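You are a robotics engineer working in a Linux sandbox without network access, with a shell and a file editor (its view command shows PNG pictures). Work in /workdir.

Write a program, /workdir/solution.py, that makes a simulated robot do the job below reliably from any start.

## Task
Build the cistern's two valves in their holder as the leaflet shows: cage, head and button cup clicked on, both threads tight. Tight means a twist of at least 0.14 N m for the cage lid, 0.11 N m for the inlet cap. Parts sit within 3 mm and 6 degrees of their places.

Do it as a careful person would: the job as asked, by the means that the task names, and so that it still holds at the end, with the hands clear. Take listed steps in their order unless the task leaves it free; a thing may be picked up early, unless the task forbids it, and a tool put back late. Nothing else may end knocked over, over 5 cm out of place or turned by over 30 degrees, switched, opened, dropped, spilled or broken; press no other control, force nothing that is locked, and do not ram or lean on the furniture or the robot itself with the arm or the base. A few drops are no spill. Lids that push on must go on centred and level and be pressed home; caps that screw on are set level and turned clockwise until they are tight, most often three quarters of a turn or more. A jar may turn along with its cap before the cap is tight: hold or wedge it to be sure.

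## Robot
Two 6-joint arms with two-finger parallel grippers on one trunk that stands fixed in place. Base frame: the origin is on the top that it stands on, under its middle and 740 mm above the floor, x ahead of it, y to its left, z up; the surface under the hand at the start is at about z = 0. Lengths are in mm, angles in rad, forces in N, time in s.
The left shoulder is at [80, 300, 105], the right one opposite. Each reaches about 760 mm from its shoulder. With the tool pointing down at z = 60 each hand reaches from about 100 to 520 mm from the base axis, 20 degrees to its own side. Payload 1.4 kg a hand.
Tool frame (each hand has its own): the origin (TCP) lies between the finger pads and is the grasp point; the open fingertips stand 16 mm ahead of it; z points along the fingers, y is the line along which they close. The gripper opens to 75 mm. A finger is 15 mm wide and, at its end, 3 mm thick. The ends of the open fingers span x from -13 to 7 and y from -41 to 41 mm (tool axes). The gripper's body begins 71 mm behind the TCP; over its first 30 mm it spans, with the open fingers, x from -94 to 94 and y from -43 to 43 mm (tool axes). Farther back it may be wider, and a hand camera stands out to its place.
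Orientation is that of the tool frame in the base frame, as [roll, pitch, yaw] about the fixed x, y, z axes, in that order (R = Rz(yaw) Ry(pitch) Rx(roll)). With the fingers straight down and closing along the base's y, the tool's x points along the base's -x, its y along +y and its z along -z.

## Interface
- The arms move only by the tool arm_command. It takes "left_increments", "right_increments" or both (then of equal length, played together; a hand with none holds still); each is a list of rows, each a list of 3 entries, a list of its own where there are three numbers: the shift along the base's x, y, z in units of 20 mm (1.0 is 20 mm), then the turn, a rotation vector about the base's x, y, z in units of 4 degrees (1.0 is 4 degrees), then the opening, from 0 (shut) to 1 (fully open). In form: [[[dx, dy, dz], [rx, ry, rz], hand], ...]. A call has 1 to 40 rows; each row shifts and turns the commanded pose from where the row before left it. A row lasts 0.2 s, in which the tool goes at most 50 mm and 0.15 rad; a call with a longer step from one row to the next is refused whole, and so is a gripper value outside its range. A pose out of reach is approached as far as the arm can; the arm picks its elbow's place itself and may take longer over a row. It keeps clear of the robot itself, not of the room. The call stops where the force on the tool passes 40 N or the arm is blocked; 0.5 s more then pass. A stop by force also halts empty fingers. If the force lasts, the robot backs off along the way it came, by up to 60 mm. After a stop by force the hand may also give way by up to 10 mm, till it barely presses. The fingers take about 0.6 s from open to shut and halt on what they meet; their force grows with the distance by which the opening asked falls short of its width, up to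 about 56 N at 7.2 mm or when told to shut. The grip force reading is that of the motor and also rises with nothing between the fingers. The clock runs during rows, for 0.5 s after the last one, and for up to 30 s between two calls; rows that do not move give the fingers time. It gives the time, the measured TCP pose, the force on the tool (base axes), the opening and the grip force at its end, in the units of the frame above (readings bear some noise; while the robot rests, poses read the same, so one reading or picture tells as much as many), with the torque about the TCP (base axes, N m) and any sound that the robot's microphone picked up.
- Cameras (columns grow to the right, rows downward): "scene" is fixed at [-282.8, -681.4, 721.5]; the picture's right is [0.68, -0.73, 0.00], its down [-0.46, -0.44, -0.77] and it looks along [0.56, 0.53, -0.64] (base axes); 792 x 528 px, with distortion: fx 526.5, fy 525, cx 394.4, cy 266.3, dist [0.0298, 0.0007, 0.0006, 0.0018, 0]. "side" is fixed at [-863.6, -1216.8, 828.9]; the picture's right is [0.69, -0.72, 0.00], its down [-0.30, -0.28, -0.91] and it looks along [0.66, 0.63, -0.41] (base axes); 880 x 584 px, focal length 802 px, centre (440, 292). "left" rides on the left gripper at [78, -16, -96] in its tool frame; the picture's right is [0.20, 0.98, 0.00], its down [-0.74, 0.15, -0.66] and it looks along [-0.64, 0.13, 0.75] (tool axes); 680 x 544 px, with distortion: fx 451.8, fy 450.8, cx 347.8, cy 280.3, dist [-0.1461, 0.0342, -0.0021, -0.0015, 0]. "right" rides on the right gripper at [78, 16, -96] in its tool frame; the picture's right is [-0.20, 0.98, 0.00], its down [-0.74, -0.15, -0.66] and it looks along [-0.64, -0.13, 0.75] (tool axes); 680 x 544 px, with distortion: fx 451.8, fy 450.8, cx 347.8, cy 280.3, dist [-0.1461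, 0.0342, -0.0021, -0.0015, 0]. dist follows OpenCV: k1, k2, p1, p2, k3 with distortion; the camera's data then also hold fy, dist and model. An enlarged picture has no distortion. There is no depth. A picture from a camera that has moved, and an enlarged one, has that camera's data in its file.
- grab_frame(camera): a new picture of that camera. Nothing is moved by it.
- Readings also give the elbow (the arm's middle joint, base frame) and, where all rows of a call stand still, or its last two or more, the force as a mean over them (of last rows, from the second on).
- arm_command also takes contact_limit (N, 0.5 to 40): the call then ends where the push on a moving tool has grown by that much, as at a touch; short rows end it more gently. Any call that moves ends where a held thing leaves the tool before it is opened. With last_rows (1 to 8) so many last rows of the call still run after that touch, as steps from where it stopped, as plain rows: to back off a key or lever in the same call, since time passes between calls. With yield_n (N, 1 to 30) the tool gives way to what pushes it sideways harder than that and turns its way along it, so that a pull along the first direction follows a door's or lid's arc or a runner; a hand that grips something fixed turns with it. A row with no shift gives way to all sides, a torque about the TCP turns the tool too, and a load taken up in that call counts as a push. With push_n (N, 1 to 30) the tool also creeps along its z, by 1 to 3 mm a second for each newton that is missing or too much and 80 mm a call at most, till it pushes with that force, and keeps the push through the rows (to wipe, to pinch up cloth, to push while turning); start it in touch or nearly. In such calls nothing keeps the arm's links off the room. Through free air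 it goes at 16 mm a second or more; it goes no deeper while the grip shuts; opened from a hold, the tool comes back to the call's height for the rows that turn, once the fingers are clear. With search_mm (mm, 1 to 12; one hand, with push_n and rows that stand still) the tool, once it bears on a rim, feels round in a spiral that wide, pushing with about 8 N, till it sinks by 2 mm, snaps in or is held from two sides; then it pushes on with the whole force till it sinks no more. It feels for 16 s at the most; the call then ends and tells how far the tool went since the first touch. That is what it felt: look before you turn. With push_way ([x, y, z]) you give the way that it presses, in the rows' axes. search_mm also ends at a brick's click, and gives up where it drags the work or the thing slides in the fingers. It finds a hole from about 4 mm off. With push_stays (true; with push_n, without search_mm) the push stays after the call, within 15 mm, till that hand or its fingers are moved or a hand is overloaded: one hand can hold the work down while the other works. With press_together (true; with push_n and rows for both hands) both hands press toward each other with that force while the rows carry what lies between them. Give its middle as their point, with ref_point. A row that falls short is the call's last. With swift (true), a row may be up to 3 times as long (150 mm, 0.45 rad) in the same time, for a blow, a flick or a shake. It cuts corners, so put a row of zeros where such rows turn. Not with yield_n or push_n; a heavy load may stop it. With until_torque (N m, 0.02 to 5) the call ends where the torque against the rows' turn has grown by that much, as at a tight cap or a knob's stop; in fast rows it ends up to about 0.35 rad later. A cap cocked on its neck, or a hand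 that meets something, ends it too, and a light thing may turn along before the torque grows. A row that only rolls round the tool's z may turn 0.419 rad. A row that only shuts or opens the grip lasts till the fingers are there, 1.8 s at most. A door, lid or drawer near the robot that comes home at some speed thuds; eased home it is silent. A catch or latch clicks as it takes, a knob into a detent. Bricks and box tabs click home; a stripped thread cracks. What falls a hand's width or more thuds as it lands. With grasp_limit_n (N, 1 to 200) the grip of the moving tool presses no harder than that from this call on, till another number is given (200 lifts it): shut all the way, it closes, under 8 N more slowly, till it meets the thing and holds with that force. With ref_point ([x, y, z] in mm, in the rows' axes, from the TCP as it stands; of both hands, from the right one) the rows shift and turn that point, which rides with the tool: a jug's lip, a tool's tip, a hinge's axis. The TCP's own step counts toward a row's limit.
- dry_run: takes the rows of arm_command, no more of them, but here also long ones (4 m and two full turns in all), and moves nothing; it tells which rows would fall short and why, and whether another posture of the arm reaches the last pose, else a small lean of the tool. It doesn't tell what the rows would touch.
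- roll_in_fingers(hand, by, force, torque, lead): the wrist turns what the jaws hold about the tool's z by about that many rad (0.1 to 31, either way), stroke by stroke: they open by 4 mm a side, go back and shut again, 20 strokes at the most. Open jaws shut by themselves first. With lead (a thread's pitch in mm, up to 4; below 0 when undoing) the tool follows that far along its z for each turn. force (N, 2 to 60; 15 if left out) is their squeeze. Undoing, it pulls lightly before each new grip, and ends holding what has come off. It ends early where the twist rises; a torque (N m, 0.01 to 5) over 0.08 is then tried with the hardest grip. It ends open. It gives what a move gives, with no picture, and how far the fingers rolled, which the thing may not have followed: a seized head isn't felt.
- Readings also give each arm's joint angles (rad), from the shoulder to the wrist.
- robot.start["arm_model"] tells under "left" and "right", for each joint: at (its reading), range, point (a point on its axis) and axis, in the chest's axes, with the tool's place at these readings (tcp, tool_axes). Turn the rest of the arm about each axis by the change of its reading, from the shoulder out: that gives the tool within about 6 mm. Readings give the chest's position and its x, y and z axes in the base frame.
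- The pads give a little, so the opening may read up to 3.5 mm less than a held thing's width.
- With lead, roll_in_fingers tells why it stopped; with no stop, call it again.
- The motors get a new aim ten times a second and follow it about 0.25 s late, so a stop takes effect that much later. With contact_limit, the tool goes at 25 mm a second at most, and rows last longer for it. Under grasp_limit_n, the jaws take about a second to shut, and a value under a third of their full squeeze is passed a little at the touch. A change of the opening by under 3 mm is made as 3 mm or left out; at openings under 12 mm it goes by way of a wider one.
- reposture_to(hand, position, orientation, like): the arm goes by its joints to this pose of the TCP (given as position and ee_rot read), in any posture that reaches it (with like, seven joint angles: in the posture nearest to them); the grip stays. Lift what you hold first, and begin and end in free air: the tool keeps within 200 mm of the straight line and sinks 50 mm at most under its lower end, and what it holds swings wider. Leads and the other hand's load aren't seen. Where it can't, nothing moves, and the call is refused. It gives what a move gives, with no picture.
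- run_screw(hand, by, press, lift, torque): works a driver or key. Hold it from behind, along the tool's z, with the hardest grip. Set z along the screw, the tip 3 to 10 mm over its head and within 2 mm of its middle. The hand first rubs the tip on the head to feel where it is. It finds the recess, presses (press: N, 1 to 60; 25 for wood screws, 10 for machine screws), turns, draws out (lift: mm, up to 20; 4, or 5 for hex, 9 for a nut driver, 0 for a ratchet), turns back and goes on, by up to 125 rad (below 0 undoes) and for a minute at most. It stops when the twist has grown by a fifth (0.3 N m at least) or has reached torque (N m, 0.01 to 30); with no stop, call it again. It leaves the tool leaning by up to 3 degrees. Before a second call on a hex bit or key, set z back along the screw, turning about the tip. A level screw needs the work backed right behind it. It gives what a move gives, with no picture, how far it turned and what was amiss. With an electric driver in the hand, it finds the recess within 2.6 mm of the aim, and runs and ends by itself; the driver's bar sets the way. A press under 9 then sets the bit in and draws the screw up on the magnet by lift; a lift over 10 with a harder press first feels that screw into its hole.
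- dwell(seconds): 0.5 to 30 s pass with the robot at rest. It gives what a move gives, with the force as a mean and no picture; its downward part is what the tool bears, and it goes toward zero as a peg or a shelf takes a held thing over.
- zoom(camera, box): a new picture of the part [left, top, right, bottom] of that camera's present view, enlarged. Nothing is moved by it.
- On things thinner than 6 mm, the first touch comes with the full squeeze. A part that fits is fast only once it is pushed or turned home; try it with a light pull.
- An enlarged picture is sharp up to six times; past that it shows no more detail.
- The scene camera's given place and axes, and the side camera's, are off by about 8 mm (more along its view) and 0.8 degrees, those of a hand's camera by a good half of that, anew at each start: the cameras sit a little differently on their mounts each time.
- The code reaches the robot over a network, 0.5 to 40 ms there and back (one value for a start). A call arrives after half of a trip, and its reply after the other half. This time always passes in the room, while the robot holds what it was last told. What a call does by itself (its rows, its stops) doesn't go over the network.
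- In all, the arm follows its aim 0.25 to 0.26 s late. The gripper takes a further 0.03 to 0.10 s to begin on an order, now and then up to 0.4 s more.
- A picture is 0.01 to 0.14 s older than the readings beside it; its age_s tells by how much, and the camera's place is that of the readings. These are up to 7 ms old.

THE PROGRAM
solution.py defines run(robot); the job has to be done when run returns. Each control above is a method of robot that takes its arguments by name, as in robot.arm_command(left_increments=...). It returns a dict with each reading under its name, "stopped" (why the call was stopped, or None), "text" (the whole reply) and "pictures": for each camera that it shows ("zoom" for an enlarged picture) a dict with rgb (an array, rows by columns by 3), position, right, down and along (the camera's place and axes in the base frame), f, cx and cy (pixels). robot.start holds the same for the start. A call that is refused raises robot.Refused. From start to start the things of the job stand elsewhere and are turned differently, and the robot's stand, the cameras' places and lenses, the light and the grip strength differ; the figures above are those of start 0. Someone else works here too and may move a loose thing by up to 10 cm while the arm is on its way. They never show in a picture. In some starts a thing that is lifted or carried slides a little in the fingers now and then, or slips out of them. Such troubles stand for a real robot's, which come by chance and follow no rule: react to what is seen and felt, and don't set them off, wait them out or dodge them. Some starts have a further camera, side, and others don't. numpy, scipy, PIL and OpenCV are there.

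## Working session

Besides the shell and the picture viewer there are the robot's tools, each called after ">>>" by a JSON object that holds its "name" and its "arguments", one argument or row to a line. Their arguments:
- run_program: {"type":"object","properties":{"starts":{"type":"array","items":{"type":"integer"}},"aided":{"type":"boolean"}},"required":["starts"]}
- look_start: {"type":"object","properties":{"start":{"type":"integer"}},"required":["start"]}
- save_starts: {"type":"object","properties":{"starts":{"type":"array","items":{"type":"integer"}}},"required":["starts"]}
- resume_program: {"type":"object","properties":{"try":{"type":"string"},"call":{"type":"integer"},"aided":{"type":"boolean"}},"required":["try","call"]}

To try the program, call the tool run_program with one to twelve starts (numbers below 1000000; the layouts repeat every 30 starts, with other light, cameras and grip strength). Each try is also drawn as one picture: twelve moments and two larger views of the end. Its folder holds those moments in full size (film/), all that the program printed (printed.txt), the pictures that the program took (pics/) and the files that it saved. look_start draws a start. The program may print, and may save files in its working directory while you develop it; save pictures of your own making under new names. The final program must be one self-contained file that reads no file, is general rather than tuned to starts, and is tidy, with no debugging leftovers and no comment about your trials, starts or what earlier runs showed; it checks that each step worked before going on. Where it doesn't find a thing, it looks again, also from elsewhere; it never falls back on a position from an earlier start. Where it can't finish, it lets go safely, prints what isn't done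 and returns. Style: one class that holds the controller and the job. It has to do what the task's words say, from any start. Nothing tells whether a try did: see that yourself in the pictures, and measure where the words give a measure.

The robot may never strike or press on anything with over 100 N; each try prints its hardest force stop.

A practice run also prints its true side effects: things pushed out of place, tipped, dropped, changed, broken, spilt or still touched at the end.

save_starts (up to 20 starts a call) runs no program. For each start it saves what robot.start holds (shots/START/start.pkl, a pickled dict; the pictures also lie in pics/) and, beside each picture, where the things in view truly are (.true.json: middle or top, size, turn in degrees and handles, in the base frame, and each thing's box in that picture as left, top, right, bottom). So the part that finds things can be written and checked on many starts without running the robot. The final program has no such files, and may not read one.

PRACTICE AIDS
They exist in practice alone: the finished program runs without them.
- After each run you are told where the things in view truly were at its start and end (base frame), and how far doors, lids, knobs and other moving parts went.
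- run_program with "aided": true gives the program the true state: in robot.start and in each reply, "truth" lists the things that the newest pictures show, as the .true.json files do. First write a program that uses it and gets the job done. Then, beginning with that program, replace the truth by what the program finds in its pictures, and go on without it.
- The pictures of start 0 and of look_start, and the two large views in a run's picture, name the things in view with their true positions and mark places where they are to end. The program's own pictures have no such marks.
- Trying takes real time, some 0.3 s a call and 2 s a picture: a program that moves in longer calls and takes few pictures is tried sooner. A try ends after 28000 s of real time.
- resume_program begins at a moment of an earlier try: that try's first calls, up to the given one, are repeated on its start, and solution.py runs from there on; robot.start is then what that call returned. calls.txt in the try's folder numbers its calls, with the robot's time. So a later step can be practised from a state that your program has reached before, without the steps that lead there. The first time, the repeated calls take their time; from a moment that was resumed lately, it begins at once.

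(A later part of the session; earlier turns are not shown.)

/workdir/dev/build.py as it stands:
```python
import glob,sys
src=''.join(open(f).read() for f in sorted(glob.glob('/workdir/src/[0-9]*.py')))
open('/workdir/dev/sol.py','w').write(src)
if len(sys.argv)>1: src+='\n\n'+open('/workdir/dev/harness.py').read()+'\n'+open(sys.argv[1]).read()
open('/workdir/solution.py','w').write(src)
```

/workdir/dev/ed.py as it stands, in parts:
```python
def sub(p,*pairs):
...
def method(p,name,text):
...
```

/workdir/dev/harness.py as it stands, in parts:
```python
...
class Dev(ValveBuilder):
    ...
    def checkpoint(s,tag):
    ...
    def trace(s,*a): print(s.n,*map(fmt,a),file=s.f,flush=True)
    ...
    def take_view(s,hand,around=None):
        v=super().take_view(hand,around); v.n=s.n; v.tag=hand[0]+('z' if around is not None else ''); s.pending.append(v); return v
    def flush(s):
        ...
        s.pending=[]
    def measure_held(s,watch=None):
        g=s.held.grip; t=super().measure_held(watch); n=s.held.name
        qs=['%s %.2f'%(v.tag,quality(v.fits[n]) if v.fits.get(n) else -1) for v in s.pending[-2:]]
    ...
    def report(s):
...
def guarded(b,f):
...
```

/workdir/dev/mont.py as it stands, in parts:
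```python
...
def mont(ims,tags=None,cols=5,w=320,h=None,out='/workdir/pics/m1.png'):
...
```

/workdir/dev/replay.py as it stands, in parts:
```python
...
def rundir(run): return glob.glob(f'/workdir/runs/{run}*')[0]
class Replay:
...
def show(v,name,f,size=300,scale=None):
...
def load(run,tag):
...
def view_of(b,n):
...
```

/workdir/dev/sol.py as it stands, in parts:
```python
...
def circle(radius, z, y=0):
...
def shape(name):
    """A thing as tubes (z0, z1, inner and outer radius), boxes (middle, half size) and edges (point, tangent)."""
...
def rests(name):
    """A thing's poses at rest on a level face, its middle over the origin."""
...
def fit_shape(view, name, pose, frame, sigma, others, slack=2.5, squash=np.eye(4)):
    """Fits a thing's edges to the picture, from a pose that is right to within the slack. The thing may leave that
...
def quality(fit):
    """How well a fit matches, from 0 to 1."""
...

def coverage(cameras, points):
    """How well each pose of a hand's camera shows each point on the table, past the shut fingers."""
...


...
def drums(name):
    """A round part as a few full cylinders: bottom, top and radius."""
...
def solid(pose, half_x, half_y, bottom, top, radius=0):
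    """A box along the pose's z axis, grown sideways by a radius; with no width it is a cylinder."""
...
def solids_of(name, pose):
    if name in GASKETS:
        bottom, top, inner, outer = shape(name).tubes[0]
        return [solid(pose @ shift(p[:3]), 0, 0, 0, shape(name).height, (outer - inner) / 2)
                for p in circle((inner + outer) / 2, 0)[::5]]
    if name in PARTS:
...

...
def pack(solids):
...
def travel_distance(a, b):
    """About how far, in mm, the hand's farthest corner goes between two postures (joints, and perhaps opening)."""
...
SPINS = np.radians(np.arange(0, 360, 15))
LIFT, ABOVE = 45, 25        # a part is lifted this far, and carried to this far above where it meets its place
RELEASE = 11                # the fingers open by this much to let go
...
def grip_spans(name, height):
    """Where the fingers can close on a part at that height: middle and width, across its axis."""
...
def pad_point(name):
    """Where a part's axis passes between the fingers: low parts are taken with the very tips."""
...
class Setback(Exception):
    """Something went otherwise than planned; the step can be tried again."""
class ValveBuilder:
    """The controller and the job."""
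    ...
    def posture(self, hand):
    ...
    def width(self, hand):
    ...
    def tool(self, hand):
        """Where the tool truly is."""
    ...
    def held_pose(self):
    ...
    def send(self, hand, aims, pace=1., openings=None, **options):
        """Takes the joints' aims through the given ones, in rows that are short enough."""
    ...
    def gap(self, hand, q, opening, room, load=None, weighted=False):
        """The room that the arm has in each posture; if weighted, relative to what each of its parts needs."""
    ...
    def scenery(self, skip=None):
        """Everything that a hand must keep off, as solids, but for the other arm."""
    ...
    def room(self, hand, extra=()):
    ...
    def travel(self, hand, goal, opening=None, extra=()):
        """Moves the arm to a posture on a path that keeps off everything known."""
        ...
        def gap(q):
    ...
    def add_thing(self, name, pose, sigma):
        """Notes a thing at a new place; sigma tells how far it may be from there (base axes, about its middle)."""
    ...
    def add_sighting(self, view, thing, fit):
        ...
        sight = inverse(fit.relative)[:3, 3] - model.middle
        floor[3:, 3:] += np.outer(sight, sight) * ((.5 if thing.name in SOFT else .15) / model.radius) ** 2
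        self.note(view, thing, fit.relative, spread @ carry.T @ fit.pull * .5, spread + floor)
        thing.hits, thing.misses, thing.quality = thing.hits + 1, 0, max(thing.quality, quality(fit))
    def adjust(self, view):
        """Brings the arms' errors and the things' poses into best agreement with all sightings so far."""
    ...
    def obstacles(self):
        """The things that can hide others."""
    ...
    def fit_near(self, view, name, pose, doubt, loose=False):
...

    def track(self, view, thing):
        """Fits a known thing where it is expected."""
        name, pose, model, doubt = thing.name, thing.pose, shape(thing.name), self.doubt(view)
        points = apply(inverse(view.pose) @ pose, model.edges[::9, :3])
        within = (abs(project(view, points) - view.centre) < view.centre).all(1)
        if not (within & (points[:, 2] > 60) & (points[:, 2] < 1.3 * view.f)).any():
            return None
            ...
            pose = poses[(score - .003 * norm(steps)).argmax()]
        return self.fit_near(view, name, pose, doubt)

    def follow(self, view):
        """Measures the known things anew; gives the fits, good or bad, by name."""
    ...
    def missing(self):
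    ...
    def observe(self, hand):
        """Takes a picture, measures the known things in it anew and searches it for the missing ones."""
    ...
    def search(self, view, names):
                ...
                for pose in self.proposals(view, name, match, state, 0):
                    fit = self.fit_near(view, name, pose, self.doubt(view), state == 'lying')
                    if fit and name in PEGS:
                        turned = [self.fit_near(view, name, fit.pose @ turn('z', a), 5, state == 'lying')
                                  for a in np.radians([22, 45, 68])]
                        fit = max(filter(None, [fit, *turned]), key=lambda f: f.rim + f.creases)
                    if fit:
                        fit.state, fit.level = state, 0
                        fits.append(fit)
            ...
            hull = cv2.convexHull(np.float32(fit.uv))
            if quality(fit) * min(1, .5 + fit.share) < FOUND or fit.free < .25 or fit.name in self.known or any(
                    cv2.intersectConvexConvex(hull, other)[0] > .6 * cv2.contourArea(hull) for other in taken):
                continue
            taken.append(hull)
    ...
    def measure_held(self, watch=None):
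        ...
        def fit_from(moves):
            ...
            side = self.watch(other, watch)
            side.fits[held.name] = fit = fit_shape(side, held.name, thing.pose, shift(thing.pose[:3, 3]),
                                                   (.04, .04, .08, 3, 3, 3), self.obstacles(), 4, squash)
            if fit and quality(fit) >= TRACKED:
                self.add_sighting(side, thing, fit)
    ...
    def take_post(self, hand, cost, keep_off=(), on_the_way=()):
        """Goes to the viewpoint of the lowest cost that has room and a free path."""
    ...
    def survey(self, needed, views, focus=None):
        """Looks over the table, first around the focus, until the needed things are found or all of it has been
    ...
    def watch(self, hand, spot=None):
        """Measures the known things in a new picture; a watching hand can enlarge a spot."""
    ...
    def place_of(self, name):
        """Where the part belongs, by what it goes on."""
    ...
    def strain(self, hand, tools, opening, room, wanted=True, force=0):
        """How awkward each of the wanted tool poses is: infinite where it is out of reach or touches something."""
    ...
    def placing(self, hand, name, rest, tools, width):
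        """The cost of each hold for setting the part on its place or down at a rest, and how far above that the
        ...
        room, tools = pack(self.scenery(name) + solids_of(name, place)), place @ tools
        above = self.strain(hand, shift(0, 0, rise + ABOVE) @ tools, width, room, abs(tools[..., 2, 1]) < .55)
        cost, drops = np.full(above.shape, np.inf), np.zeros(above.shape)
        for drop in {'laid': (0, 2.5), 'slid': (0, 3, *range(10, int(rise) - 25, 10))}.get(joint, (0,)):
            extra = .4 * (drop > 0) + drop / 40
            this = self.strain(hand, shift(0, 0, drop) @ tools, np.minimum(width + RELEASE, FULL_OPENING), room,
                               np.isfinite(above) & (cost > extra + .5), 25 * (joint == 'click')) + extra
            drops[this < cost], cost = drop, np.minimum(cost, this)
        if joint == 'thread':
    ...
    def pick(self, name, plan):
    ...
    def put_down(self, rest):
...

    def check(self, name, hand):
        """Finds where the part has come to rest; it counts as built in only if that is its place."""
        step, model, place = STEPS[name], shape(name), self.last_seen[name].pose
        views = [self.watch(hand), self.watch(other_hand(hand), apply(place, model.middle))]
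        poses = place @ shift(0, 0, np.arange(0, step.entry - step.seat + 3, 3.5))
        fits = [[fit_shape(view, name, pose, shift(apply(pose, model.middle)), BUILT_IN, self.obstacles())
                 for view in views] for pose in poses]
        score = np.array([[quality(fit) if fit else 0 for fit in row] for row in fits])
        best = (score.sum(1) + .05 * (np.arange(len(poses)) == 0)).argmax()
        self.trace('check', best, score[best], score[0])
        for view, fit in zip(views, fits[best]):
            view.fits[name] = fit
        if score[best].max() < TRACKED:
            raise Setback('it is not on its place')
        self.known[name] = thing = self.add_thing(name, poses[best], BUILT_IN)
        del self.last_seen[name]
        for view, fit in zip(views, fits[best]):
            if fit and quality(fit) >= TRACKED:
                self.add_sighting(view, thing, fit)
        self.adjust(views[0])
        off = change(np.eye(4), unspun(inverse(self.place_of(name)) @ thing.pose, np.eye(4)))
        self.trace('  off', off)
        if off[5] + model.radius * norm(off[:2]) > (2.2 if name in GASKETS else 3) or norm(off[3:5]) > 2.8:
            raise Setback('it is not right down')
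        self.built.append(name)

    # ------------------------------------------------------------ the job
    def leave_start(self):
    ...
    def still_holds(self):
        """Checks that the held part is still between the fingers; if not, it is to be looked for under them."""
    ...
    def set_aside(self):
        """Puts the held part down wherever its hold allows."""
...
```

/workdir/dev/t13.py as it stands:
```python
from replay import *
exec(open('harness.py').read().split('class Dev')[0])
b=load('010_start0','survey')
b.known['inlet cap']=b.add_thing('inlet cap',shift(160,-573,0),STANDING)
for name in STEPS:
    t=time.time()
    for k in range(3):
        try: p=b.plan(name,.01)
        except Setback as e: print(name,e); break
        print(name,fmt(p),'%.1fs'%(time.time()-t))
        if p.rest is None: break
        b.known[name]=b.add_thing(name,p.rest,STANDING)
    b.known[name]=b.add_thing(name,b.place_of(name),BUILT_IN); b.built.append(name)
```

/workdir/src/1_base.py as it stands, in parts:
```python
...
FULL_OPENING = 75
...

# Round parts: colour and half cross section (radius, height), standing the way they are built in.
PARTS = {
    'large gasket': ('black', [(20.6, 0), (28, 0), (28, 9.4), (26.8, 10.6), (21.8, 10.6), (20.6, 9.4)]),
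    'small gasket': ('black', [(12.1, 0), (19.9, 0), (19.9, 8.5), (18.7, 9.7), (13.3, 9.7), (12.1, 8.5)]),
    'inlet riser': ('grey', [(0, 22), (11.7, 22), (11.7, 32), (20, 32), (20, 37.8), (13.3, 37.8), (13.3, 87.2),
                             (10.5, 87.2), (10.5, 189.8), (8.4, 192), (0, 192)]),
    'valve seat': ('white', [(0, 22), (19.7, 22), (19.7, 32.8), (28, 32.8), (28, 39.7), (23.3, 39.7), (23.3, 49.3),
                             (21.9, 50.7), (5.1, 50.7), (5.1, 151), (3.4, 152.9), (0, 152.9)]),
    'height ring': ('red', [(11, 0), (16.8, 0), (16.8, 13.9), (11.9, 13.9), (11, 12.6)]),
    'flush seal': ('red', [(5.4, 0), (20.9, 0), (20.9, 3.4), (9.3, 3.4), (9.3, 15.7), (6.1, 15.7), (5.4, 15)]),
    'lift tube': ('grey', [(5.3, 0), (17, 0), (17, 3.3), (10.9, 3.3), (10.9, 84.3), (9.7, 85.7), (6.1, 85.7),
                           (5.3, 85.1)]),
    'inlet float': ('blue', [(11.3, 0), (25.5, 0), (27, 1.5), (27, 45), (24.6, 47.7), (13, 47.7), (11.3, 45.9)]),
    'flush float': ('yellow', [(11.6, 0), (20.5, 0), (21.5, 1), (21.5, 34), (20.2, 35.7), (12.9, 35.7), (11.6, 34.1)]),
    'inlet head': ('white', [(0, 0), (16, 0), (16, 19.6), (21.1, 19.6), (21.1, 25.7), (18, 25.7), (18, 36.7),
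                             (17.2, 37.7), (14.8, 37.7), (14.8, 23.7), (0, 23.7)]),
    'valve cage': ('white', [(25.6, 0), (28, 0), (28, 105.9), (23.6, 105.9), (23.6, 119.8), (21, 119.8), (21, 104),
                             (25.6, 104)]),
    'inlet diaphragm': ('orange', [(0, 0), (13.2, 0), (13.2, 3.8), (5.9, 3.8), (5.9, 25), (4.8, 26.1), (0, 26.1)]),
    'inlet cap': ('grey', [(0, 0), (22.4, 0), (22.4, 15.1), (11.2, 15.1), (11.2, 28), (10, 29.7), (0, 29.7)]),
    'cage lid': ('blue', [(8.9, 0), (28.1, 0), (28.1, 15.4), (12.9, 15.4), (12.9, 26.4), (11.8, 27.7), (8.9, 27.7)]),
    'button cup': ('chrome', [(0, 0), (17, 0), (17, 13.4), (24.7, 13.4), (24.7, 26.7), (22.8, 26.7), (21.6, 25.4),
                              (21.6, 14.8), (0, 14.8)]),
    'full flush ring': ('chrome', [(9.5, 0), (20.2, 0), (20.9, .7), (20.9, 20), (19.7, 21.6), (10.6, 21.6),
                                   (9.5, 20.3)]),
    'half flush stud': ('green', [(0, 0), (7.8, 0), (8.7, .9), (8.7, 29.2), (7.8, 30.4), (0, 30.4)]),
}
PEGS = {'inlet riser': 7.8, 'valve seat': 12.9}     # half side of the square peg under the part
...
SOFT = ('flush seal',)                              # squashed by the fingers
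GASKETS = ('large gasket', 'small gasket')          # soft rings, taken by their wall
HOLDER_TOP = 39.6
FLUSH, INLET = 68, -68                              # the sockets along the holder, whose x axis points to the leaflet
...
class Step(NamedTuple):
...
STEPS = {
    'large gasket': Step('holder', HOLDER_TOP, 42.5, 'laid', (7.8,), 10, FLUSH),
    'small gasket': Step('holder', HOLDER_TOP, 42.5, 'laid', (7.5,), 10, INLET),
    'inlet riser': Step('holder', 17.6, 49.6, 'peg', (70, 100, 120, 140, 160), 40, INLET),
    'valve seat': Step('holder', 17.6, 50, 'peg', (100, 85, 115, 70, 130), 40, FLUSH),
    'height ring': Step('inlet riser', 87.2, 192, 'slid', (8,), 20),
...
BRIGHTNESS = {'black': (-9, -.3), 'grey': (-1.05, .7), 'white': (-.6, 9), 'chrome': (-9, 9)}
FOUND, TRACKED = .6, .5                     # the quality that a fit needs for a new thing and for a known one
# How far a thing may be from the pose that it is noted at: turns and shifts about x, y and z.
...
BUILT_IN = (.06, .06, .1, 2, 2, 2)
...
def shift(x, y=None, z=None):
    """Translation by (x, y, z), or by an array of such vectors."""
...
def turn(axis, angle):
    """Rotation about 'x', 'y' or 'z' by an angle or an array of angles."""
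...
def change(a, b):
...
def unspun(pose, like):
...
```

View /workdir/pics/m1.png

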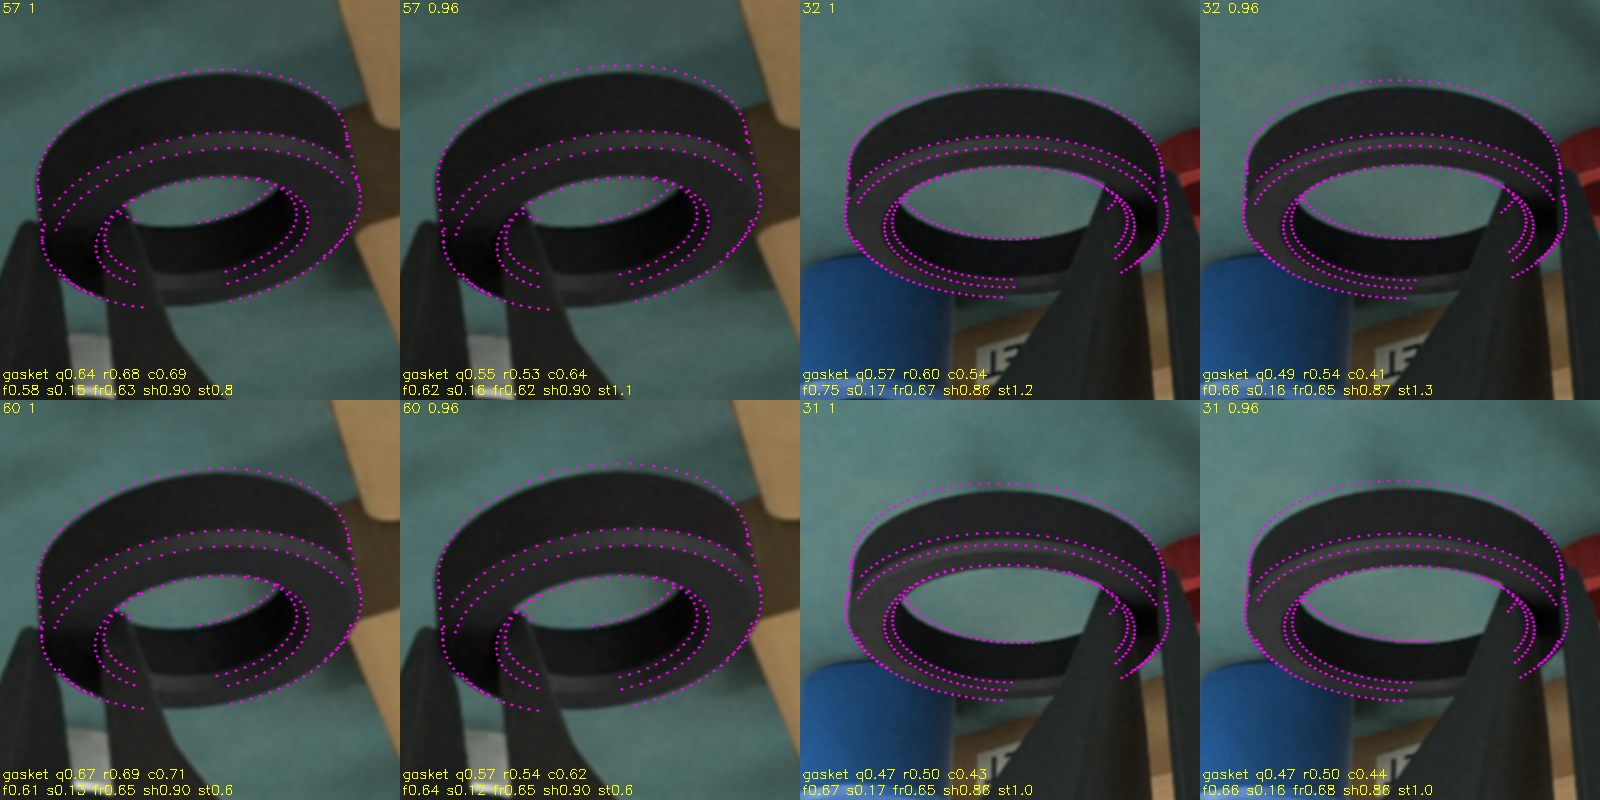

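```bash
cd /workdir/dev; export OMP_NUM_THREADS=1; df -h /workdir | tail -1; ls ../runs/018_start0 | tr '\n' ' '; cat > t18.py <<'EOF'
from replay import *
from scipy.optimize import minimize
def setp(name,R,r,H,c,d):
    PARTS[name]=('black',[(r+d,0),(R-c,0),(R,c),(R,H-c),(R-c,H),(r+d,H),(r,H-d),(r,d)]); shape.cache_clear()
for name,x0,ns in (('small gasket',[19.9,12.1,9.7,1.2,1.2],(('018',57,1),('016',60,1),('018',59,1),('018',73,0),('018',72,0),('016',78,0),('018',64,6))),('large gasket',[28,20.6,10.6,1.2,1.2],(('018',32,1),('016',31,1),('018',34,1),('018',48,0),('018',47,0),('016',50,0),('018',39,6)))):
    setp(name,*x0); data=[]
    for run,n,z in ns:
        b=load(run,'small_gasket'); b.known.pop(name); b.built.remove(name); v=view_of(b,n)
        if z==1: starts=[v.tool@inverse(shift(0,m,STEPS[name].holds[0])@leaning(0,np.radians(25))@shift(-pad_point(name))) for m,w in grip_spans(name,5)]
        else: b.follow(v); starts=[b.place_of(name)@shift(x,y,z+1) for x in(-3,0,3) for y in (-3,0,3)]
        f=max(filter(None,[fit_shape(v,name,p,shift(p[:3,3]),(.05,.05,.05,3,3,3),[]) for p in starts]),key=quality); data.append([v,f.pose,n,z])
    def score(x,ret=False):
        setp(name,x0[0],*x); fs=[fit_shape(v,name,p,shift(p[:3,3]),(.05,.05,.05,3,3,3),[]) for v,p,n,z in data]
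        return fs if ret else -np.mean([.6*f.rim+.4*f.creases for f in fs])
    x=np.array(x0[1:]); s=score(x); print(name,s)
    for step in (.3,.3,.15,.1):
        for i in range(4):
            for sg in (1,-1):
                while True:
                    y=x.copy(); y[i]+=sg*step; t=score(y)
                    if t<s: x,s=y,t
                    else: break
        for d,f in zip(data,score(x,True)): d[1]=f.pose
        s=score(x); print(x,s)
    fs=score(x,True); print([round(quality(f),2) for f in fs])
    for (v,p,n,z),f in zip(data,fs):
        if z==1: print(n,(inverse(v.tool)@f.pose)[:3,3].round(1), inverse(shift(0,grip_spans(name,5)[0][0],STEPS[name].holds[0])@leaning(0,np.radians(25))@shift(-pad_point(name)))[:3,3].round(1))
    if name[0]=='s': ims=[]
    ims+=[show(d[0],name,f,400) for d,f in zip(data,fs)][0:7:2]
mont(ims,['']*8,4,400)
EOF
python t18.py
```

```text
/dev/vda        252G  2.7G   79G   4% /
calls.txt ck_large_gasket.pkl ck_small_gasket.pkl film film.png log.pkl out.txt pics printed.txt solution.py v small gasket -0.7831606152791369
[12.1 10.   1.2  1.2] -0.8000967290419122
[12.1 10.   1.2  1.2] -0.8001928220950095
[12.1  10.    1.2   1.35] -0.8051338220043817
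[11.9   9.9   1.2   1.45] -0.8259002532021779
[np.float64(0.75), np.float64(0.79), np.float64(0.86), np.float64(0.87), np.float64(0.83), np.float64(0.79), np.float64(0.71)]
57 [ 5.1 15.4 19.5] [ 5.7 15.9 19.1]
60 [ 5.6 15.7 20. ] [ 5.7 15.9 19.1]
59 [ 5.2 15.3 19.6] [ 5.7 15.9 19.1]
large gasket -0.6814431844124548
[20.9 10.9  1.2  1.5] -0.7982466352455656
[20.9 11.2  1.2  1.5] -0.8011580564548838
[20.9  11.05  1.2   1.5 ] -0.8047446051593538
[20.9  11.05  1.2   1.5 ] -0.8049874889158162
[np.float64(0.83), np.float64(0.82), np.float64(0.82), np.float64(0.79), np.float64(0.86), np.float64(0.83), np.float64(0.55)]
32 [  4.2 -24.4  20.7] [ 5.8 24.5 19.4]
31 [  3.2 -24.1  20.7] [ 5.8 24.5 19.4]
34 [  4.3 -24.4  20.6] [ 5.8 24.5 19.4]
```

View /workdir/pics/m1.png

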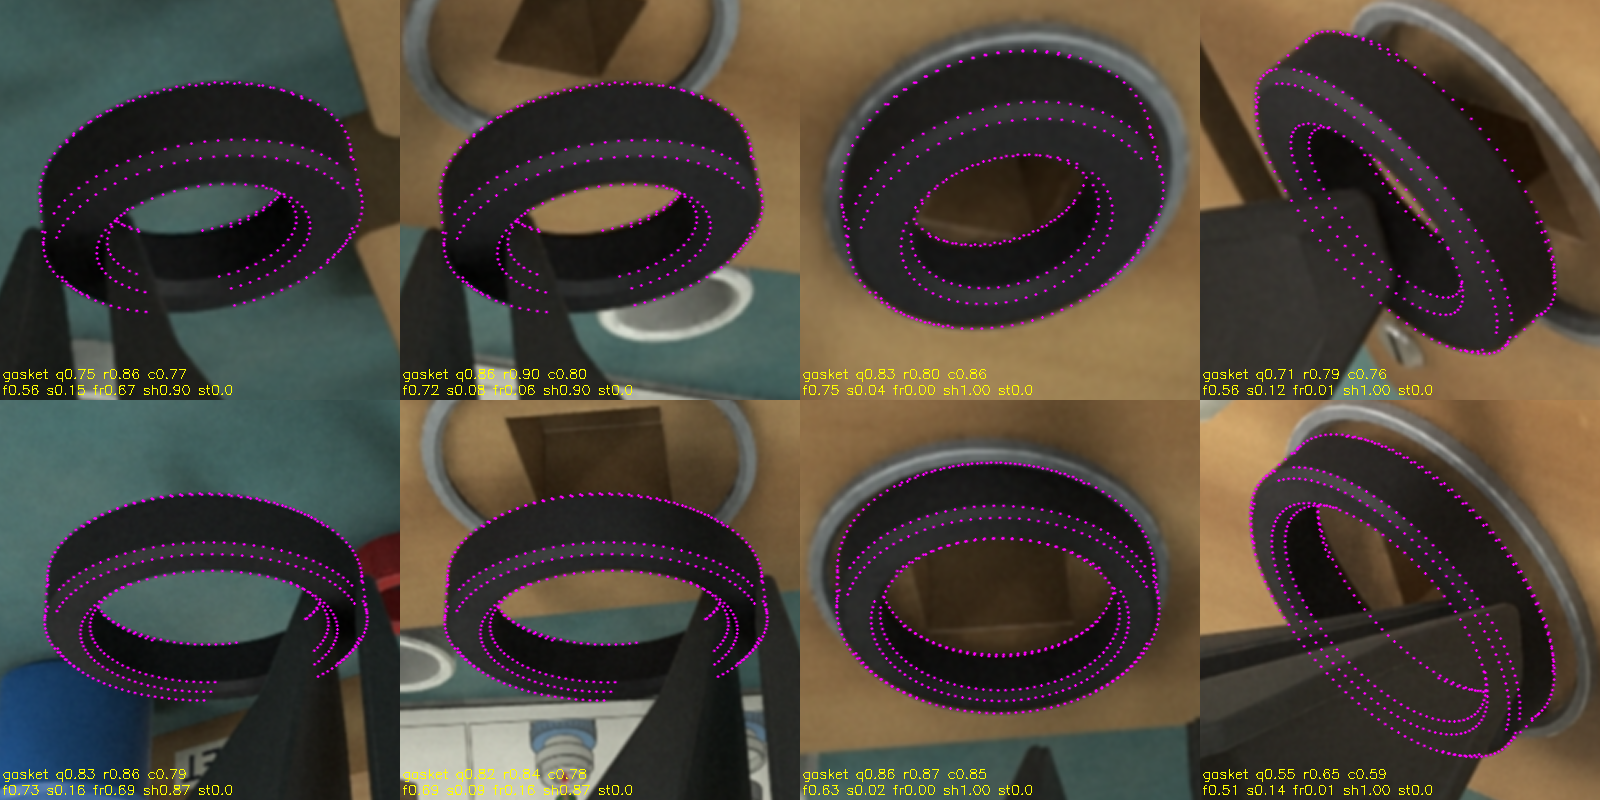

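```bash
cd /workdir/dev; export OMP_NUM_THREADS=1
python - <<'EOF'
from ed import *
import re
s=open('/workdir/src/1_base.py').read()
a=s.index("PARTS = {"); b=s.index("PEGS = ")
s=s[:a]+'''PARTS = {
    'large gasket': ('black', sleeve(21, 28, 11, 1.2)),
    'small gasket': ('black', sleeve(12, 20, 10, 1.2)),
    'inlet riser': ('grey', [(0, 22), (11.7, 22), (11.7, 32), (20, 32), (20, 37.8), (13.3, 37.8), (13.3, 87.2),
                             (10.5, 87.2), (10.5, 189.8), (8.4, 192), (0, 192)]),
    'valve seat': ('white', [(0, 22), (19.7, 22), (19.7, 33), (28, 33), (28, 40), (23.3, 40), (23.3, 49.6),
                             (21.9, 51), (5.1, 51), (5.1, 151.2), (3.4, 153), (0, 153)]),
    'height ring': ('red', [(12.3, 0), (16.8, 0), (16.8, 14), (12.3, 14), (11, 12.7), (11, 1.3)]),
    'flush seal': ('red', [(5.4, 0), (20.9, 0), (20.9, 3.7), (9.3, 3.7), (9.3, 16), (6.1, 16), (5.4, 15.3)]),
    'lift tube': ('grey', [(5.3, 0), (17, 0), (17, 3.6), (10.9, 3.6), (10.9, 84.6), (9.7, 86), (6.1, 86),
                           (5.3, 85.4)]),
    'inlet float': ('blue', sleeve(11.3, 27, 48, 2.4)),
    'flush float': ('yellow', sleeve(11.6, 21.5, 36, 1.5)),
    'inlet head': ('white', [(0, 0), (16, 0), (16, 19.9), (21.1, 19.9), (21.1, 26), (18, 26), (18, 37),
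                             (17.2, 38), (14.8, 38), (14.8, 24), (0, 24)]),
    'valve cage': ('white', [(25.6, 0), (28, 0), (28, 106), (23.6, 106), (23.6, 120), (21, 120), (21, 104),
                             (25.6, 104)]),
    'inlet diaphragm': ('orange', [(0, 0), (13.2, 0), (13.2, 4.2), (5.9, 4.2), (5.9, 25.4), (4.8, 26.5), (0, 26.5)]),
    'inlet cap': ('grey', [(0, 0), (22.4, 0), (22.4, 15.4), (11.2, 15.4), (11.2, 28.3), (10, 30), (0, 30)]),
    'cage lid': ('blue', [(8.9, 0), (28.1, 0), (28.1, 15.7), (12.9, 15.7), (12.9, 26.7), (11.8, 28), (8.9, 28)]),
    'button cup': ('chrome', [(0, 0), (17, 0), (17, 13.7), (24.7, 13.7), (24.7, 27), (22.8, 27), (21.6, 25.7),
                              (21.6, 15.1), (0, 15.1)]),
    'full flush ring': ('chrome', sleeve(9.4, 20.9, 22, 1.2)),
    'half flush stud': ('green', [(0, 0), (7.7, 0), (8.7, 1), (8.7, 29.8), (7.7, 30.8), (0, 30.8)]),
}
'''+s[b:]
s=s.replace('''# Round parts: colour''','''
def sleeve(inner, outer, height, chamfer, lead=1.5):
    """The half cross section of a ring that is alike at both ends."""
    foot = [(inner, lead), (inner + lead, 0), (outer - chamfer, 0), (outer, chamfer)]
    return foot + [(r, height - z) for r, z in foot[::-1]]


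# Round parts: colour''').replace("HOLDER_TOP = 39.6","HOLDER_TOP = 40").replace("HOLDER_TOP, 42.5","HOLDER_TOP, 43").replace("17.6, 49.6","18, 50").replace("17.6, 50","18, 51")
s=s.replace("FOUND, TRACKED = .6, .5                     # the quality that a fit needs for a new thing and for a known one","SURE, FOUND, TRACKED = .72, .6, .5           # the quality of a fit beyond doubt, of a new thing's and of a known one's")
open('/workdir/src/1_base.py','w').write(s)
sub('3',"""        bottom, top, inner, outer = shape(name).tubes[0]
        return [solid(pose @ shift(p[:3]), 0, 0, 0, shape(name).height, (outer - inner) / 2)
                for p in circle((inner + outer) / 2, 0)[::5]]""","""        middle, width = grip_spans(name, 5)[1]
        return [solid(pose @ shift(p[:3]), 0, 0, 0, shape(name).height, width / 2) for p in circle(middle, 0)[::5]]""",
"def coverage(",'''def best_fit(fit_from, view, pose, across, along=()):
    """The fit from a pose or, unless that is sure, the best from starts beside it: by so many mm across the view and
    along the thing's axis."""
    fit = fit_from(pose)
    if fit and quality(fit) < SURE:
        moves = [r * way for r in across for way in view.pose[:3, :2].T] + [r * pose[:3, 2] for r in along]
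        fit = max(filter(None, [fit, *(fit_from(shift(side * move) @ pose) for move in moves for side in (-1, 1))]),
                  key=quality)
    return fit


def coverage(''')
sub('5',"""        floor[3:, 3:] += np.outer(sight, sight) * ((.5 if thing.name in SOFT else .15) / model.radius) ** 2
""","""        size = .15 if thing.name in self.known else 1 if thing.name in SOFT else .3
        floor[3:, 3:] += np.outer(sight, sight) * (size / model.radius) ** 2
""",
"""        name, pose, model, doubt = thing.name, thing.pose, shape(thing.name), self.doubt(view)
""","""        name, pose, model, doubt = thing.name, thing.pose, shape(thing.name), self.doubt(view)
        if not thing.hits and name not in self.built:
            doubt = 16
""",
"""        return self.fit_near(view, name, pose, doubt)

    def follow""","""        if thing.hits or name in self.built:
            return self.fit_near(view, name, pose, doubt)
        return self.fit_afresh(view, name, pose, doubt, abs(pose[2, 2]) < .9)

    def follow""",
"""    def track(self, view, thing):""","""    def fit_afresh(self, view, name, pose, doubt, loose):
        \"\"\"Fits a thing whose pose is only roughly known.\"\"\"
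        fit = self.fit_near(view, name, pose, doubt, loose)
        if fit and loose and quality(fit) > .25:
            fit = best_fit(lambda start: self.fit_near(view, name, start, doubt, loose), view, fit.pose, (), (6, 12))
        if fit and name in PEGS and quality(fit) > .4:
            turned = [self.fit_near(view, name, fit.pose @ turn('z', a), 5, loose) for a in np.radians([22, 45, 68])]
            fit = max(filter(None, [fit, *turned]), key=lambda f: f.rim + f.creases)
        return fit

    def track(self, view, thing):""",
"""                    fit = self.fit_near(view, name, pose, self.doubt(view), state == 'lying')
                    if fit and name in PEGS:
                        turned = [self.fit_near(view, name, fit.pose @ turn('z', a), 5, state == 'lying')
                                  for a in np.radians([22, 45, 68])]
                        fit = max(filter(None, [fit, *turned]), key=lambda f: f.rim + f.creases)
                    if fit:
""","""                    fit = self.fit_afresh(view, name, pose, self.doubt(view), state == 'lying')
                    if fit and quality(fit) * min(1, .3 + fit.share) >= FOUND and fit.free > .25:
""",
"""            if quality(fit) * min(1, .5 + fit.share) < FOUND or fit.free < .25 or fit.name in self.known or any(
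                    cv2.intersectConvexConvex(hull, other)[0] > .6 * cv2.contourArea(hull) for other in taken):
""","""            if fit.name in self.known or any(cv2.intersectConvexConvex(hull, other)[0] > .6 * cv2.contourArea(hull)
                                             for other in taken):
""",
"""            side.fits[held.name] = fit = fit_shape(side, held.name, thing.pose, shift(thing.pose[:3, 3]),
                                                   (.04, .04, .08, 3, 3, 3), self.obstacles(), 4, squash)
""","""            side.fits[held.name] = fit = best_fit(
                lambda start: fit_shape(side, held.name, start, shift(start[:3, 3]), (.04, .04, .08, 3, 3, 3),
                                        self.obstacles(), 4, squash), side, thing.pose, (3.5,))
""")
method('7','check','''
    def check(self, name, hand):
        """Finds where the part has come to rest; it counts as built in only if that is its place."""
        step, model, place = STEPS[name], shape(name), self.last_seen[name].pose
        views = [self.watch(hand), self.watch(other_hand(hand), apply(place, model.middle))]
        heights = np.arange(3.5, step.entry - step.seat + 3, 3.5)
        fits = [best_fit(lambda start: fit_shape(view, name, start, shift(apply(start, model.middle)), BUILT_IN,
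                                                 self.obstacles()), view, place, (2.5,), heights) for view in views]
        best = max(filter(None, fits), key=lambda fit: quality(fit) * (.5 + fit.share), default=None)
        self.trace('check', *[fit and quality(fit) for fit in fits])
        for view, fit in zip(views, fits):
            view.fits[name] = fit
        if not best or quality(best) < TRACKED:
            raise Setback('it is not on its place')
        self.known[name] = thing = self.add_thing(name, best.pose, BUILT_IN)
        del self.last_seen[name]
        for view, fit in zip(views, fits):
            if fit and quality(fit) >= TRACKED and norm(change(fit.pose, best.pose)[3:]) < 4:
                self.add_sighting(view, thing, fit)
        self.adjust(views[0])
        off = change(np.eye(4), unspun(inverse(self.place_of(name)) @ thing.pose, np.eye(4)))
        self.trace('  off', off)
        if off[5] + model.radius * norm(off[:2]) > (2.2 if name in GASKETS else 3) or norm(off[3:5]) > 2.8:
            raise Setback('it is not right down')
        self.built.append(name)
''')
h=open('harness.py').read()
h=h.replace("    def measure_held(s,watch=None):\n","""    def dump(s):
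        os.makedirs('st',exist_ok=True); pickle.dump({k:v for k,v in s.__dict__.items() if k not in('robot','f','log','t0','pending','reading','viewpoints','glimpses','pics0')}|{'reading':{k:v for k,v in s.reading.items() if k!='pictures'}},open('st/%d.pkl'%s.n,'wb'))
    def measure_held(s,watch=None):
""").replace("        v=super().take_view(hand,around);","        s.dump(); v=super().take_view(hand,around);")
open('harness.py','w').write(h)
r=open('replay.py').read()
r+='''def at(run,n,R=None):
    "the state just before picture call n, and that view"
    b=ValveBuilder.__new__(ValveBuilder); b.__dict__.update(pickle.load(open(rundir(run)+f'/st/{n-1}.pkl','rb'))); b.robot=R or Replay(run); b.glimpses=[]
    l=b.robot.cur=b.robot.byn[n]; b.zoom_box=lambda *a:None
    return b,b.take_view(l['args']['camera'],None if l['control']=='grab_frame' else 0)
'''
open('replay.py','w').write(r)
EOF
cat > e_show.py <<'EOF'
def present(b,name):
    hand=b.held.hand; idle=other_hand(hand); sg=1 if idle=='left' else -1
    spot=np.array([330,-40*sg,190.]); mid=shape(name).middle
    pool=b.viewpoints[idle]; x,y,z=apply(inverse(pool.cameras),spot).T; sight=unit(pool.cameras[:,:3,3]-spot)
    cost=20*(np.maximum(abs(x/z)-.15,0)+np.maximum(abs(y/z+.33)-.08,0))+100*(z<0)+abs(z-240)/60+6*(sight[:,2]-.6)**2-sg*sight[:,1]*2+np.maximum(220-pool.low,0)/50
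    b.take_post(idle,cost); b.send(idle,[b.aim[idle]]*2); b.watching[idle]=b.observe(idle).shot
    eye=apply(b.tool(idle)@inverse(b.mount[idle]),(0,0,0))
    rot=Rotation.random(60000,random_state=1).as_matrix(); P=shift(spot+b.rng.uniform(-25,25,(60000,3))); P[:,:3,:3]=rot; P=P@shift(-mid)
    T=P@inverse(b.held.grip); q=true_joints(hand,T,b.errors[hand]); ok=joint_margin(q)>.15; P,T,q=P[ok],T[ok],q[ok]
    s=unit(apply(inverse(P),eye)-mid); st=unit(apply(inverse(T),eye)); polar=np.degrees(np.arccos(s[:,2])); room=b.room(hand)
    for want in (150,120,85,45):
        c=abs(polar-want)/10+2*abs(st[:,1])+np.maximum(-st[:,2]-.2,0)*6+travel_distance(q,b.posture(hand))/1500; o=np.argsort(c)[:150]; o=o[b.gap(hand,q[o],np.full(len(o),b.width(hand)),room,b.held)>15]
        if not len(o) or abs(polar[o[0]]-want)>18: b.trace('no pose',want); continue
        try: b.travel(hand,q[o[0]])
        except Setback as e:
            b.trace('SB',e)
            if 'left the' in str(e): raise
            continue
        b.trace('SHOW',name,polar[o[0]]); b.measure_held(apply(b.held_pose(),mid))
def run(robot):
    b=Dev(robot); pm=b.placing
    def job():
        b.leave_start(); b.survey(b.missing(),26); b.report(); b.checkpoint('survey')
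        k=int(abs(b.robot.start['left_position'][0]*10))%1 if False else 0
        for name in list(STEPS)[2:]:
            try:
                if name not in b.known: continue
                b.place_of=lambda n: shift(900,0,0)
                b.placing=lambda hand,n,rest,tools,width:(np.zeros(tools.shape[:-2]),)*2 if rest is None else pm(hand,n,rest,tools,width)
                plan=b.plan(name,.01); b.trace('plan',name,plan); plan.rest=b.known[name].pose
                b.pick(name,plan); present(b,name); b.put_down(b.held.origin)
            except Setback as e:
                b.trace('SETBACK',name,e)
                if b.held and b.still_holds(): b.set_aside()
    Dev.dump=lambda s,d=Dev.dump:(lambda keep:(d(s),s.__dict__.update(keep)))({k:s.__dict__.pop(k) for k in('place_of','placing') if k in s.__dict__})
    guarded(b,job)
EOF
python build.py e_show.py && python -c "import sol; print(sol.shape('small gasket').tubes, sol.grip_spans('large gasket',5), sol.rests('inlet float').keys())" && python t13.py 2>&1 | tail -5
```

```text
[[ 0.   1.2 13.5 18.8]
 [ 1.2  1.5 12.3 20. ]
 [ 1.5  8.5 12.  20. ]
 [ 8.5  8.8 12.3 20. ]
 [ 8.8 10.  13.5 18.8]] [(np.float64(-24.5), np.float64(7.0)), (np.float64(24.5), np.float64(7.0))] dict_keys(['upright', 'upside down', 'lying'])
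inlet cap cost 2.1 right h8 t45 open 69 rest None 0.1s
cage lid cost 1.4 right h8 t45 open 75 rest None 0.2s
button cup cost 0.5 right h19 t45 open 73 rest None 0.1s
full flush ring cost 0.7 right h19 t45 open 66 rest None 0.1s
half flush stud cost 1.1 right h28 t45 open 41 rest None 0.2s
```

>>> {"name": "run_program", "arguments": {
  "starts": [0,1],
  "aided": true
}}

```text
start 0: the program ran to its end; ended at 188 s after 110 calls; force stops 0; side effects: cv seat is still touched; picture: runs/019_start0/film.png
truly, at the start (base frame, mm): large gasket middle [198.0, -135.0, 6.0], turned -62.0 degrees; valve seat middle [247.0, 14.0, 77.0], turned 14.0 degrees; flush seal middle [334.0, 36.0, 8.0], turned -93.0 degrees; lift tube middle [415.0, 126.0, 43.0], turned 67.0 degrees; flush float middle [440.0, 231.0, 18.0], turned -125.0 degrees; full flush ring middle [247.0, 126.0, 11.0], turned -36.0 degrees; half flush stud middle [319.0, 87.0, 16.0], turned 14.0 degrees; inlet riser middle [446.0, -315.0, 16.0], turned 94.0 degrees; inlet float middle [281.0, -268.0, 24.0], turned -86.0 degrees; inlet diaphragm middle [326.0, -367.0, 14.0], turned 156.0 degrees; valve cage middle [550.0, 87.0, 60.0], turned -113.0 degrees; cage lid middle [147.0, 3.0, 14.0], turned -155.0 degrees; button cup middle [182.0, 286.0, 14.0], turned 56.0 degrees; inlet head middle [468.0, -180.0, 19.0], turned 122.0 degrees; inlet cap middle [181.0, -568.0, 15.0], turned 107.0 degrees; riser holder middle [420.0, -385.0, 13.0], turned -90.0 degrees
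truly, at the end (base frame, mm): large gasket middle [198.0, -135.0, 6.0], turned -62.0 degrees; valve seat middle [334.0, -24.0, 170.0], turned 32.0 degrees; flush seal middle [334.0, 36.0, 8.0], turned -93.0 degrees; lift tube middle [415.0, 126.0, 43.0], turned 67.0 degrees; flush float middle [440.0, 231.0, 18.0], turned -125.0 degrees; full flush ring middle [247.0, 126.0, 11.0], turned -36.0 degrees; half flush stud middle [319.0, 87.0, 16.0], turned 14.0 degrees; small gasket middle [467.0, -45.0, 5.0], turned 133.0 degrees; inlet riser middle [446.0, -315.0, 16.0], turned 93.0 degrees; height ring middle [278.0, -131.0, 7.0], turned 122.0 degrees; inlet float middle [281.0, -268.0, 24.0], turned -86.0 degrees; inlet diaphragm middle [326.0, -367.0, 14.0], turned 156.0 degrees; valve cage middle [550.0, 87.0, 60.0], turned -113.0 degrees; cage lid middle [147.0, 3.0, 14.0], turned -155.0 degrees; button cup middle [182.0, 286.0, 14.0], turned 56.0 degrees; inlet head middle [468.0, -180.0, 19.0], turned 122.0 degrees
Setback('there is no place to put it down')

start 1: the program ran to its end; ended at 173 s after 107 calls; force stops 0; side effects: cv seat is still touched; picture: runs/019_start1/film.png
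truly, at the start (base frame, mm): large gasket middle [439.0, -8.0, 6.0], turned -25.0 degrees; valve seat middle [575.0, -87.0, 77.0], turned 14.0 degrees; flush seal middle [185.0, -280.0, 8.0], turned 12.0 degrees; lift tube middle [160.0, 65.0, 43.0], turned 37.0 degrees; flush float middle [233.0, -199.0, 18.0], turned 161.0 degrees; full flush ring middle [486.0, -188.0, 11.0], turned -62.0 degrees; half flush stud middle [74.0, -108.0, 16.0], turned 153.0 degrees; small gasket middle [216.0, -353.0, 5.0], turned 52.0 degrees; inlet riser middle [475.0, -504.0, 16.0], turned -174.0 degrees; height ring middle [242.0, -640.0, 7.0], turned -179.0 degrees; inlet float middle [286.0, -279.0, 24.0], turned 101.0 degrees; inlet diaphragm middle [467.0, -756.0, 14.0], turned 159.0 degrees; valve cage middle [204.0, -94.0, 28.0], turned 176.0 degrees; cage lid middle [431.0, 186.0, 14.0], turned 175.0 degrees; button cup middle [327.0, -44.0, 14.0], turned -118.0 degrees; inlet head middle [331.0, -564.0, 19.0], turned -142.0 degrees
truly, at the end (base frame, mm): large gasket middle [439.0, -8.0, 6.0], turned -25.0 degrees; valve seat middle [327.0, -44.0, 166.0], turned 58.0 degrees; flush seal middle [185.0, -280.0, 8.0], turned 12.0 degrees; lift tube middle [160.0, 65.0, 43.0], turned 37.0 degrees; flush float middle [233.0, -199.0, 18.0], turned 161.0 degrees; full flush ring middle [486.0, -188.0, 11.0], turned -62.0 degrees; half flush stud middle [74.0, -108.0, 16.0], turned 153.0 degrees; small gasket middle [216.0, -353.0, 5.0], turned 52.0 degrees; inlet riser middle [474.0, -504.0, 16.0], turned -175.0 degrees; height ring middle [242.0, -640.0, 7.0], turned -179.0 degrees; inlet float middle [286.0, -279.0, 24.0], turned 101.0 degrees; inlet diaphragm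 middle [467.0, -756.0, 14.0], turned 159.0 degrees; valve cage middle [204.0, -94.0, 28.0], turned 176.0 degrees; cage lid middle [431.0, 186.0, 14.0], turned 175.0 degrees; button cup middle [327.0, -44.0, 14.0], turned -118.0 degrees; inlet head middle [331.0, -564.0, 19.0], turned -142.0 degrees
Setback('there is no place to put it down')
```

```bash
cd /workdir; for s in 0 1; do cut -c1-160 runs/019_start$s/out.txt | grep -v known| tail -22; done
```

```text
65 SHOW inlet riser 149.62
67  held r 0.75 lz 0.71 dg 1.5d 0.6 off 114.3d -614.9 2.9 217.8
68 SHOW inlet riser 119.04
70  held r 0.74 lz 0.63 dg 0.8d 1.3 off 150.7d -625.6 -27.4 284.2
71 SHOW inlet riser 85.50
73  held r 0.81 lz 0.72 dg 0.3d 0.5 off 88.0d -487.2 -15.8 187.2
74 SHOW inlet riser 44.45
76  held r 0.82 lz 0.74 dg 2.8d 0.3 off 69.2d -470.7 -91.7 171.7
78  held r 0.82 dg 0.6d 1.1 
83 plan valve seat cost 0.2 right h93 t25 open 34 rest None
92 gripped 9.00 10.20 37.30
94  held r 0.83 dg 0.5d 0.8 
98 SHOW valve seat 148.38
100  held r 0.71 lz 0.51 dg 0.8d 0.1 off 114.8d -573.4 22.7 209.9
101 SHOW valve seat 120.50
103  held r 0.75 lz 0.59 dg 0.9d 0.3 off 74.9d -604.8 30.6 148.0
104 SHOW valve seat 85.68
106  held r 0.76 lz 0.72 dg 0.4d 0.9 off 38.3d -560.6 -11.6 103.8
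107 SHOW valve seat 47.88
109  held r 0.79 lz 0.74 dg 0.7d 0.3 off 21.5d -544.4 -30.3 98.7
109 SETBACK valve seat it cannot be set down with this hold
110 Setback('there is no place to put it down')
58 SHOW inlet riser 150.59
60  held r 0.75 lz 0.70 dg 2.6d 0.4 off 81.4d -590.0 26.3 161.3
61 SHOW inlet riser 119.87
63  held r 0.76 lz 0.71 dg 2.7d 0.8 off 113.4d -502.1 -3.9 199.9
64 SHOW inlet riser 83.58
66  held r 0.72 lz 0.63 dg 2.5d 0.4 off 29.6d -524.3 -12.0 109.8
67 SHOW inlet riser 44.93
69  held r 0.77 lz 0.69 dg 1.4d 1.1 off 47.4d -495.6 -91.8 125.9
74  held r 0.64 dg 1.5d 2.8 
80 plan valve seat cost 0.4 right h93 t35 open 34 rest None
89 gripped 9.00 10.20 35.60
91  held r 0.76 dg 1.2d 2.2 
95 SHOW valve seat 149.27
97  held r 0.65 lz 0.58 dg 0.6d 0.4 off 84.8d -593.6 44.1 161.5
98 SHOW valve seat 120.09
100  held r 0.73 lz 0.57 dg 0.7d 0.6 off 61.0d -541.3 36.7 144.0
101 SHOW valve seat 85.54
103  held r 0.73 lz 0.71 dg 1.6d 1.7 off 36.8d -536.1 5.0 108.5
104 SHOW valve seat 44.30
106  held r 0.62 lz 0.67 dg 0.7d 0.6 off 69.4d -507.8 -77.1 139.3
106 SETBACK valve seat it cannot be set down with this hold
107 Setback('there is no place to put it down')
```

```bash
cd /workdir/dev; export OMP_NUM_THREADS=1; cat > t19.py <<'EOF'
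from replay import *
b,v=at('019_start0',109); h=b.held; print(h.grip.round(2),h.width,h.origin.round(1))
tools=turn('z',SPINS)@inverse(h.grip); c,d=b.placing(h.hand,h.name,h.origin,tools,np.array(h.width)); print(c)
room=pack(b.scenery(h.name)+solids_of(h.name,h.origin)); T=h.origin@tools
for z,w in((35,10.2),(0,21.2)):
    q=true_joints(h.hand,shift(0,0,z)@T,b.errors[h.hand]); print(joint_margin(q).round(2)); print(b.gap(h.hand,q,np.full(24,w),room,weighted=True).round(1))
print(drums(h.name))
EOF
python t19.py
```

```text
[[-0.9   0.02 -0.43 40.62]
 [ 0.02  1.   -0.    0.05]
 [ 0.43 -0.01 -0.9  94.52]
 [ 0.    0.    0.    1.  ]] 10.2 [[  0.5  -0.9   0.  241.5]
 [  0.9   0.5  -0.    8.7]
 [ -0.    0.    1.    0.2]
 [  0.    0.    0.    1. ]]
[inf inf inf inf inf inf inf inf inf inf inf inf inf inf inf inf inf inf inf inf inf inf inf inf]
[ 0.67  0.66  0.6   0.51  0.39  0.25  0.1  -0.04 -0.17 -0.39 -0.63 -0.85 -1.07 -0.88 -0.66 -0.43 -0.18 -0.05  0.09  0.24  0.38  0.5   0.59  0.65]
[-0.2 -0.2 -0.2 -0.2 -0.2 -0.2 -0.2 -0.2 -0.2 -0.2 -0.2 -0.2 -0.2 -0.2 -0.2 -0.2 -0.2 -0.2 -0.2 -0.2 -0.2 -0.2 -0.2 -0.2]
[ 0.81  0.79  0.74  0.65  0.53  0.39  0.24  0.1  -0.14 -0.39 -0.63 -0.85 -1.07 -0.88 -0.66 -0.43 -0.18  0.08  0.23  0.38  0.52  0.64  0.73  0.79]
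[3.2 3.2 3.2 3.2 3.2 3.2 3.2 3.2 3.2 3.2 3.2 3.2 3.2 3.2 3.2 3.2 3.2 3.2 3.2 3.2 3.2 3.2 3.2 3.2]
[[0, np.float64(33.0), np.float64(19.7)], [np.float64(33.0), np.float64(40.0), np.float64(28.0)], [np.float64(40.0), np.float64(51.0), np.float64(23.3)], [np.float64(51.0), np.float64(153.0), np.float64(5.1)]]
```

```bash
cd /workdir/dev; export OMP_NUM_THREADS=1; python - <<'EOF'
from ed import *
sub('6',"""        above = self.strain(hand, shift(0, 0, rise + ABOVE) @ tools, width, room, abs(tools[..., 2, 1]) < .55)
""","""        opening = np.minimum(width + RELEASE, FULL_OPENING)
        above = self.strain(hand, shift(0, 0, rise + ABOVE) @ tools, opening, room, abs(tools[..., 2, 1]) < .55)
""","""            this = self.strain(hand, shift(0, 0, drop) @ tools, np.minimum(width + RELEASE, FULL_OPENING), room,
                               np.isfinite(above) & (cost > extra + .5), 25 * (joint == 'click')) + extra
""","""            this = extra + self.strain(hand, shift(0, 0, drop) @ tools, opening, room,
                                       np.isfinite(above) & (cost > extra + .5), 25 * (joint == 'click'))
""")
EOF
sed -i 's/list(STEPS)\[2:\]/list(STEPS)[4:]/' e_show.py; python build.py e_show.py && python -c "import sol"
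```

```text
(no output)
```

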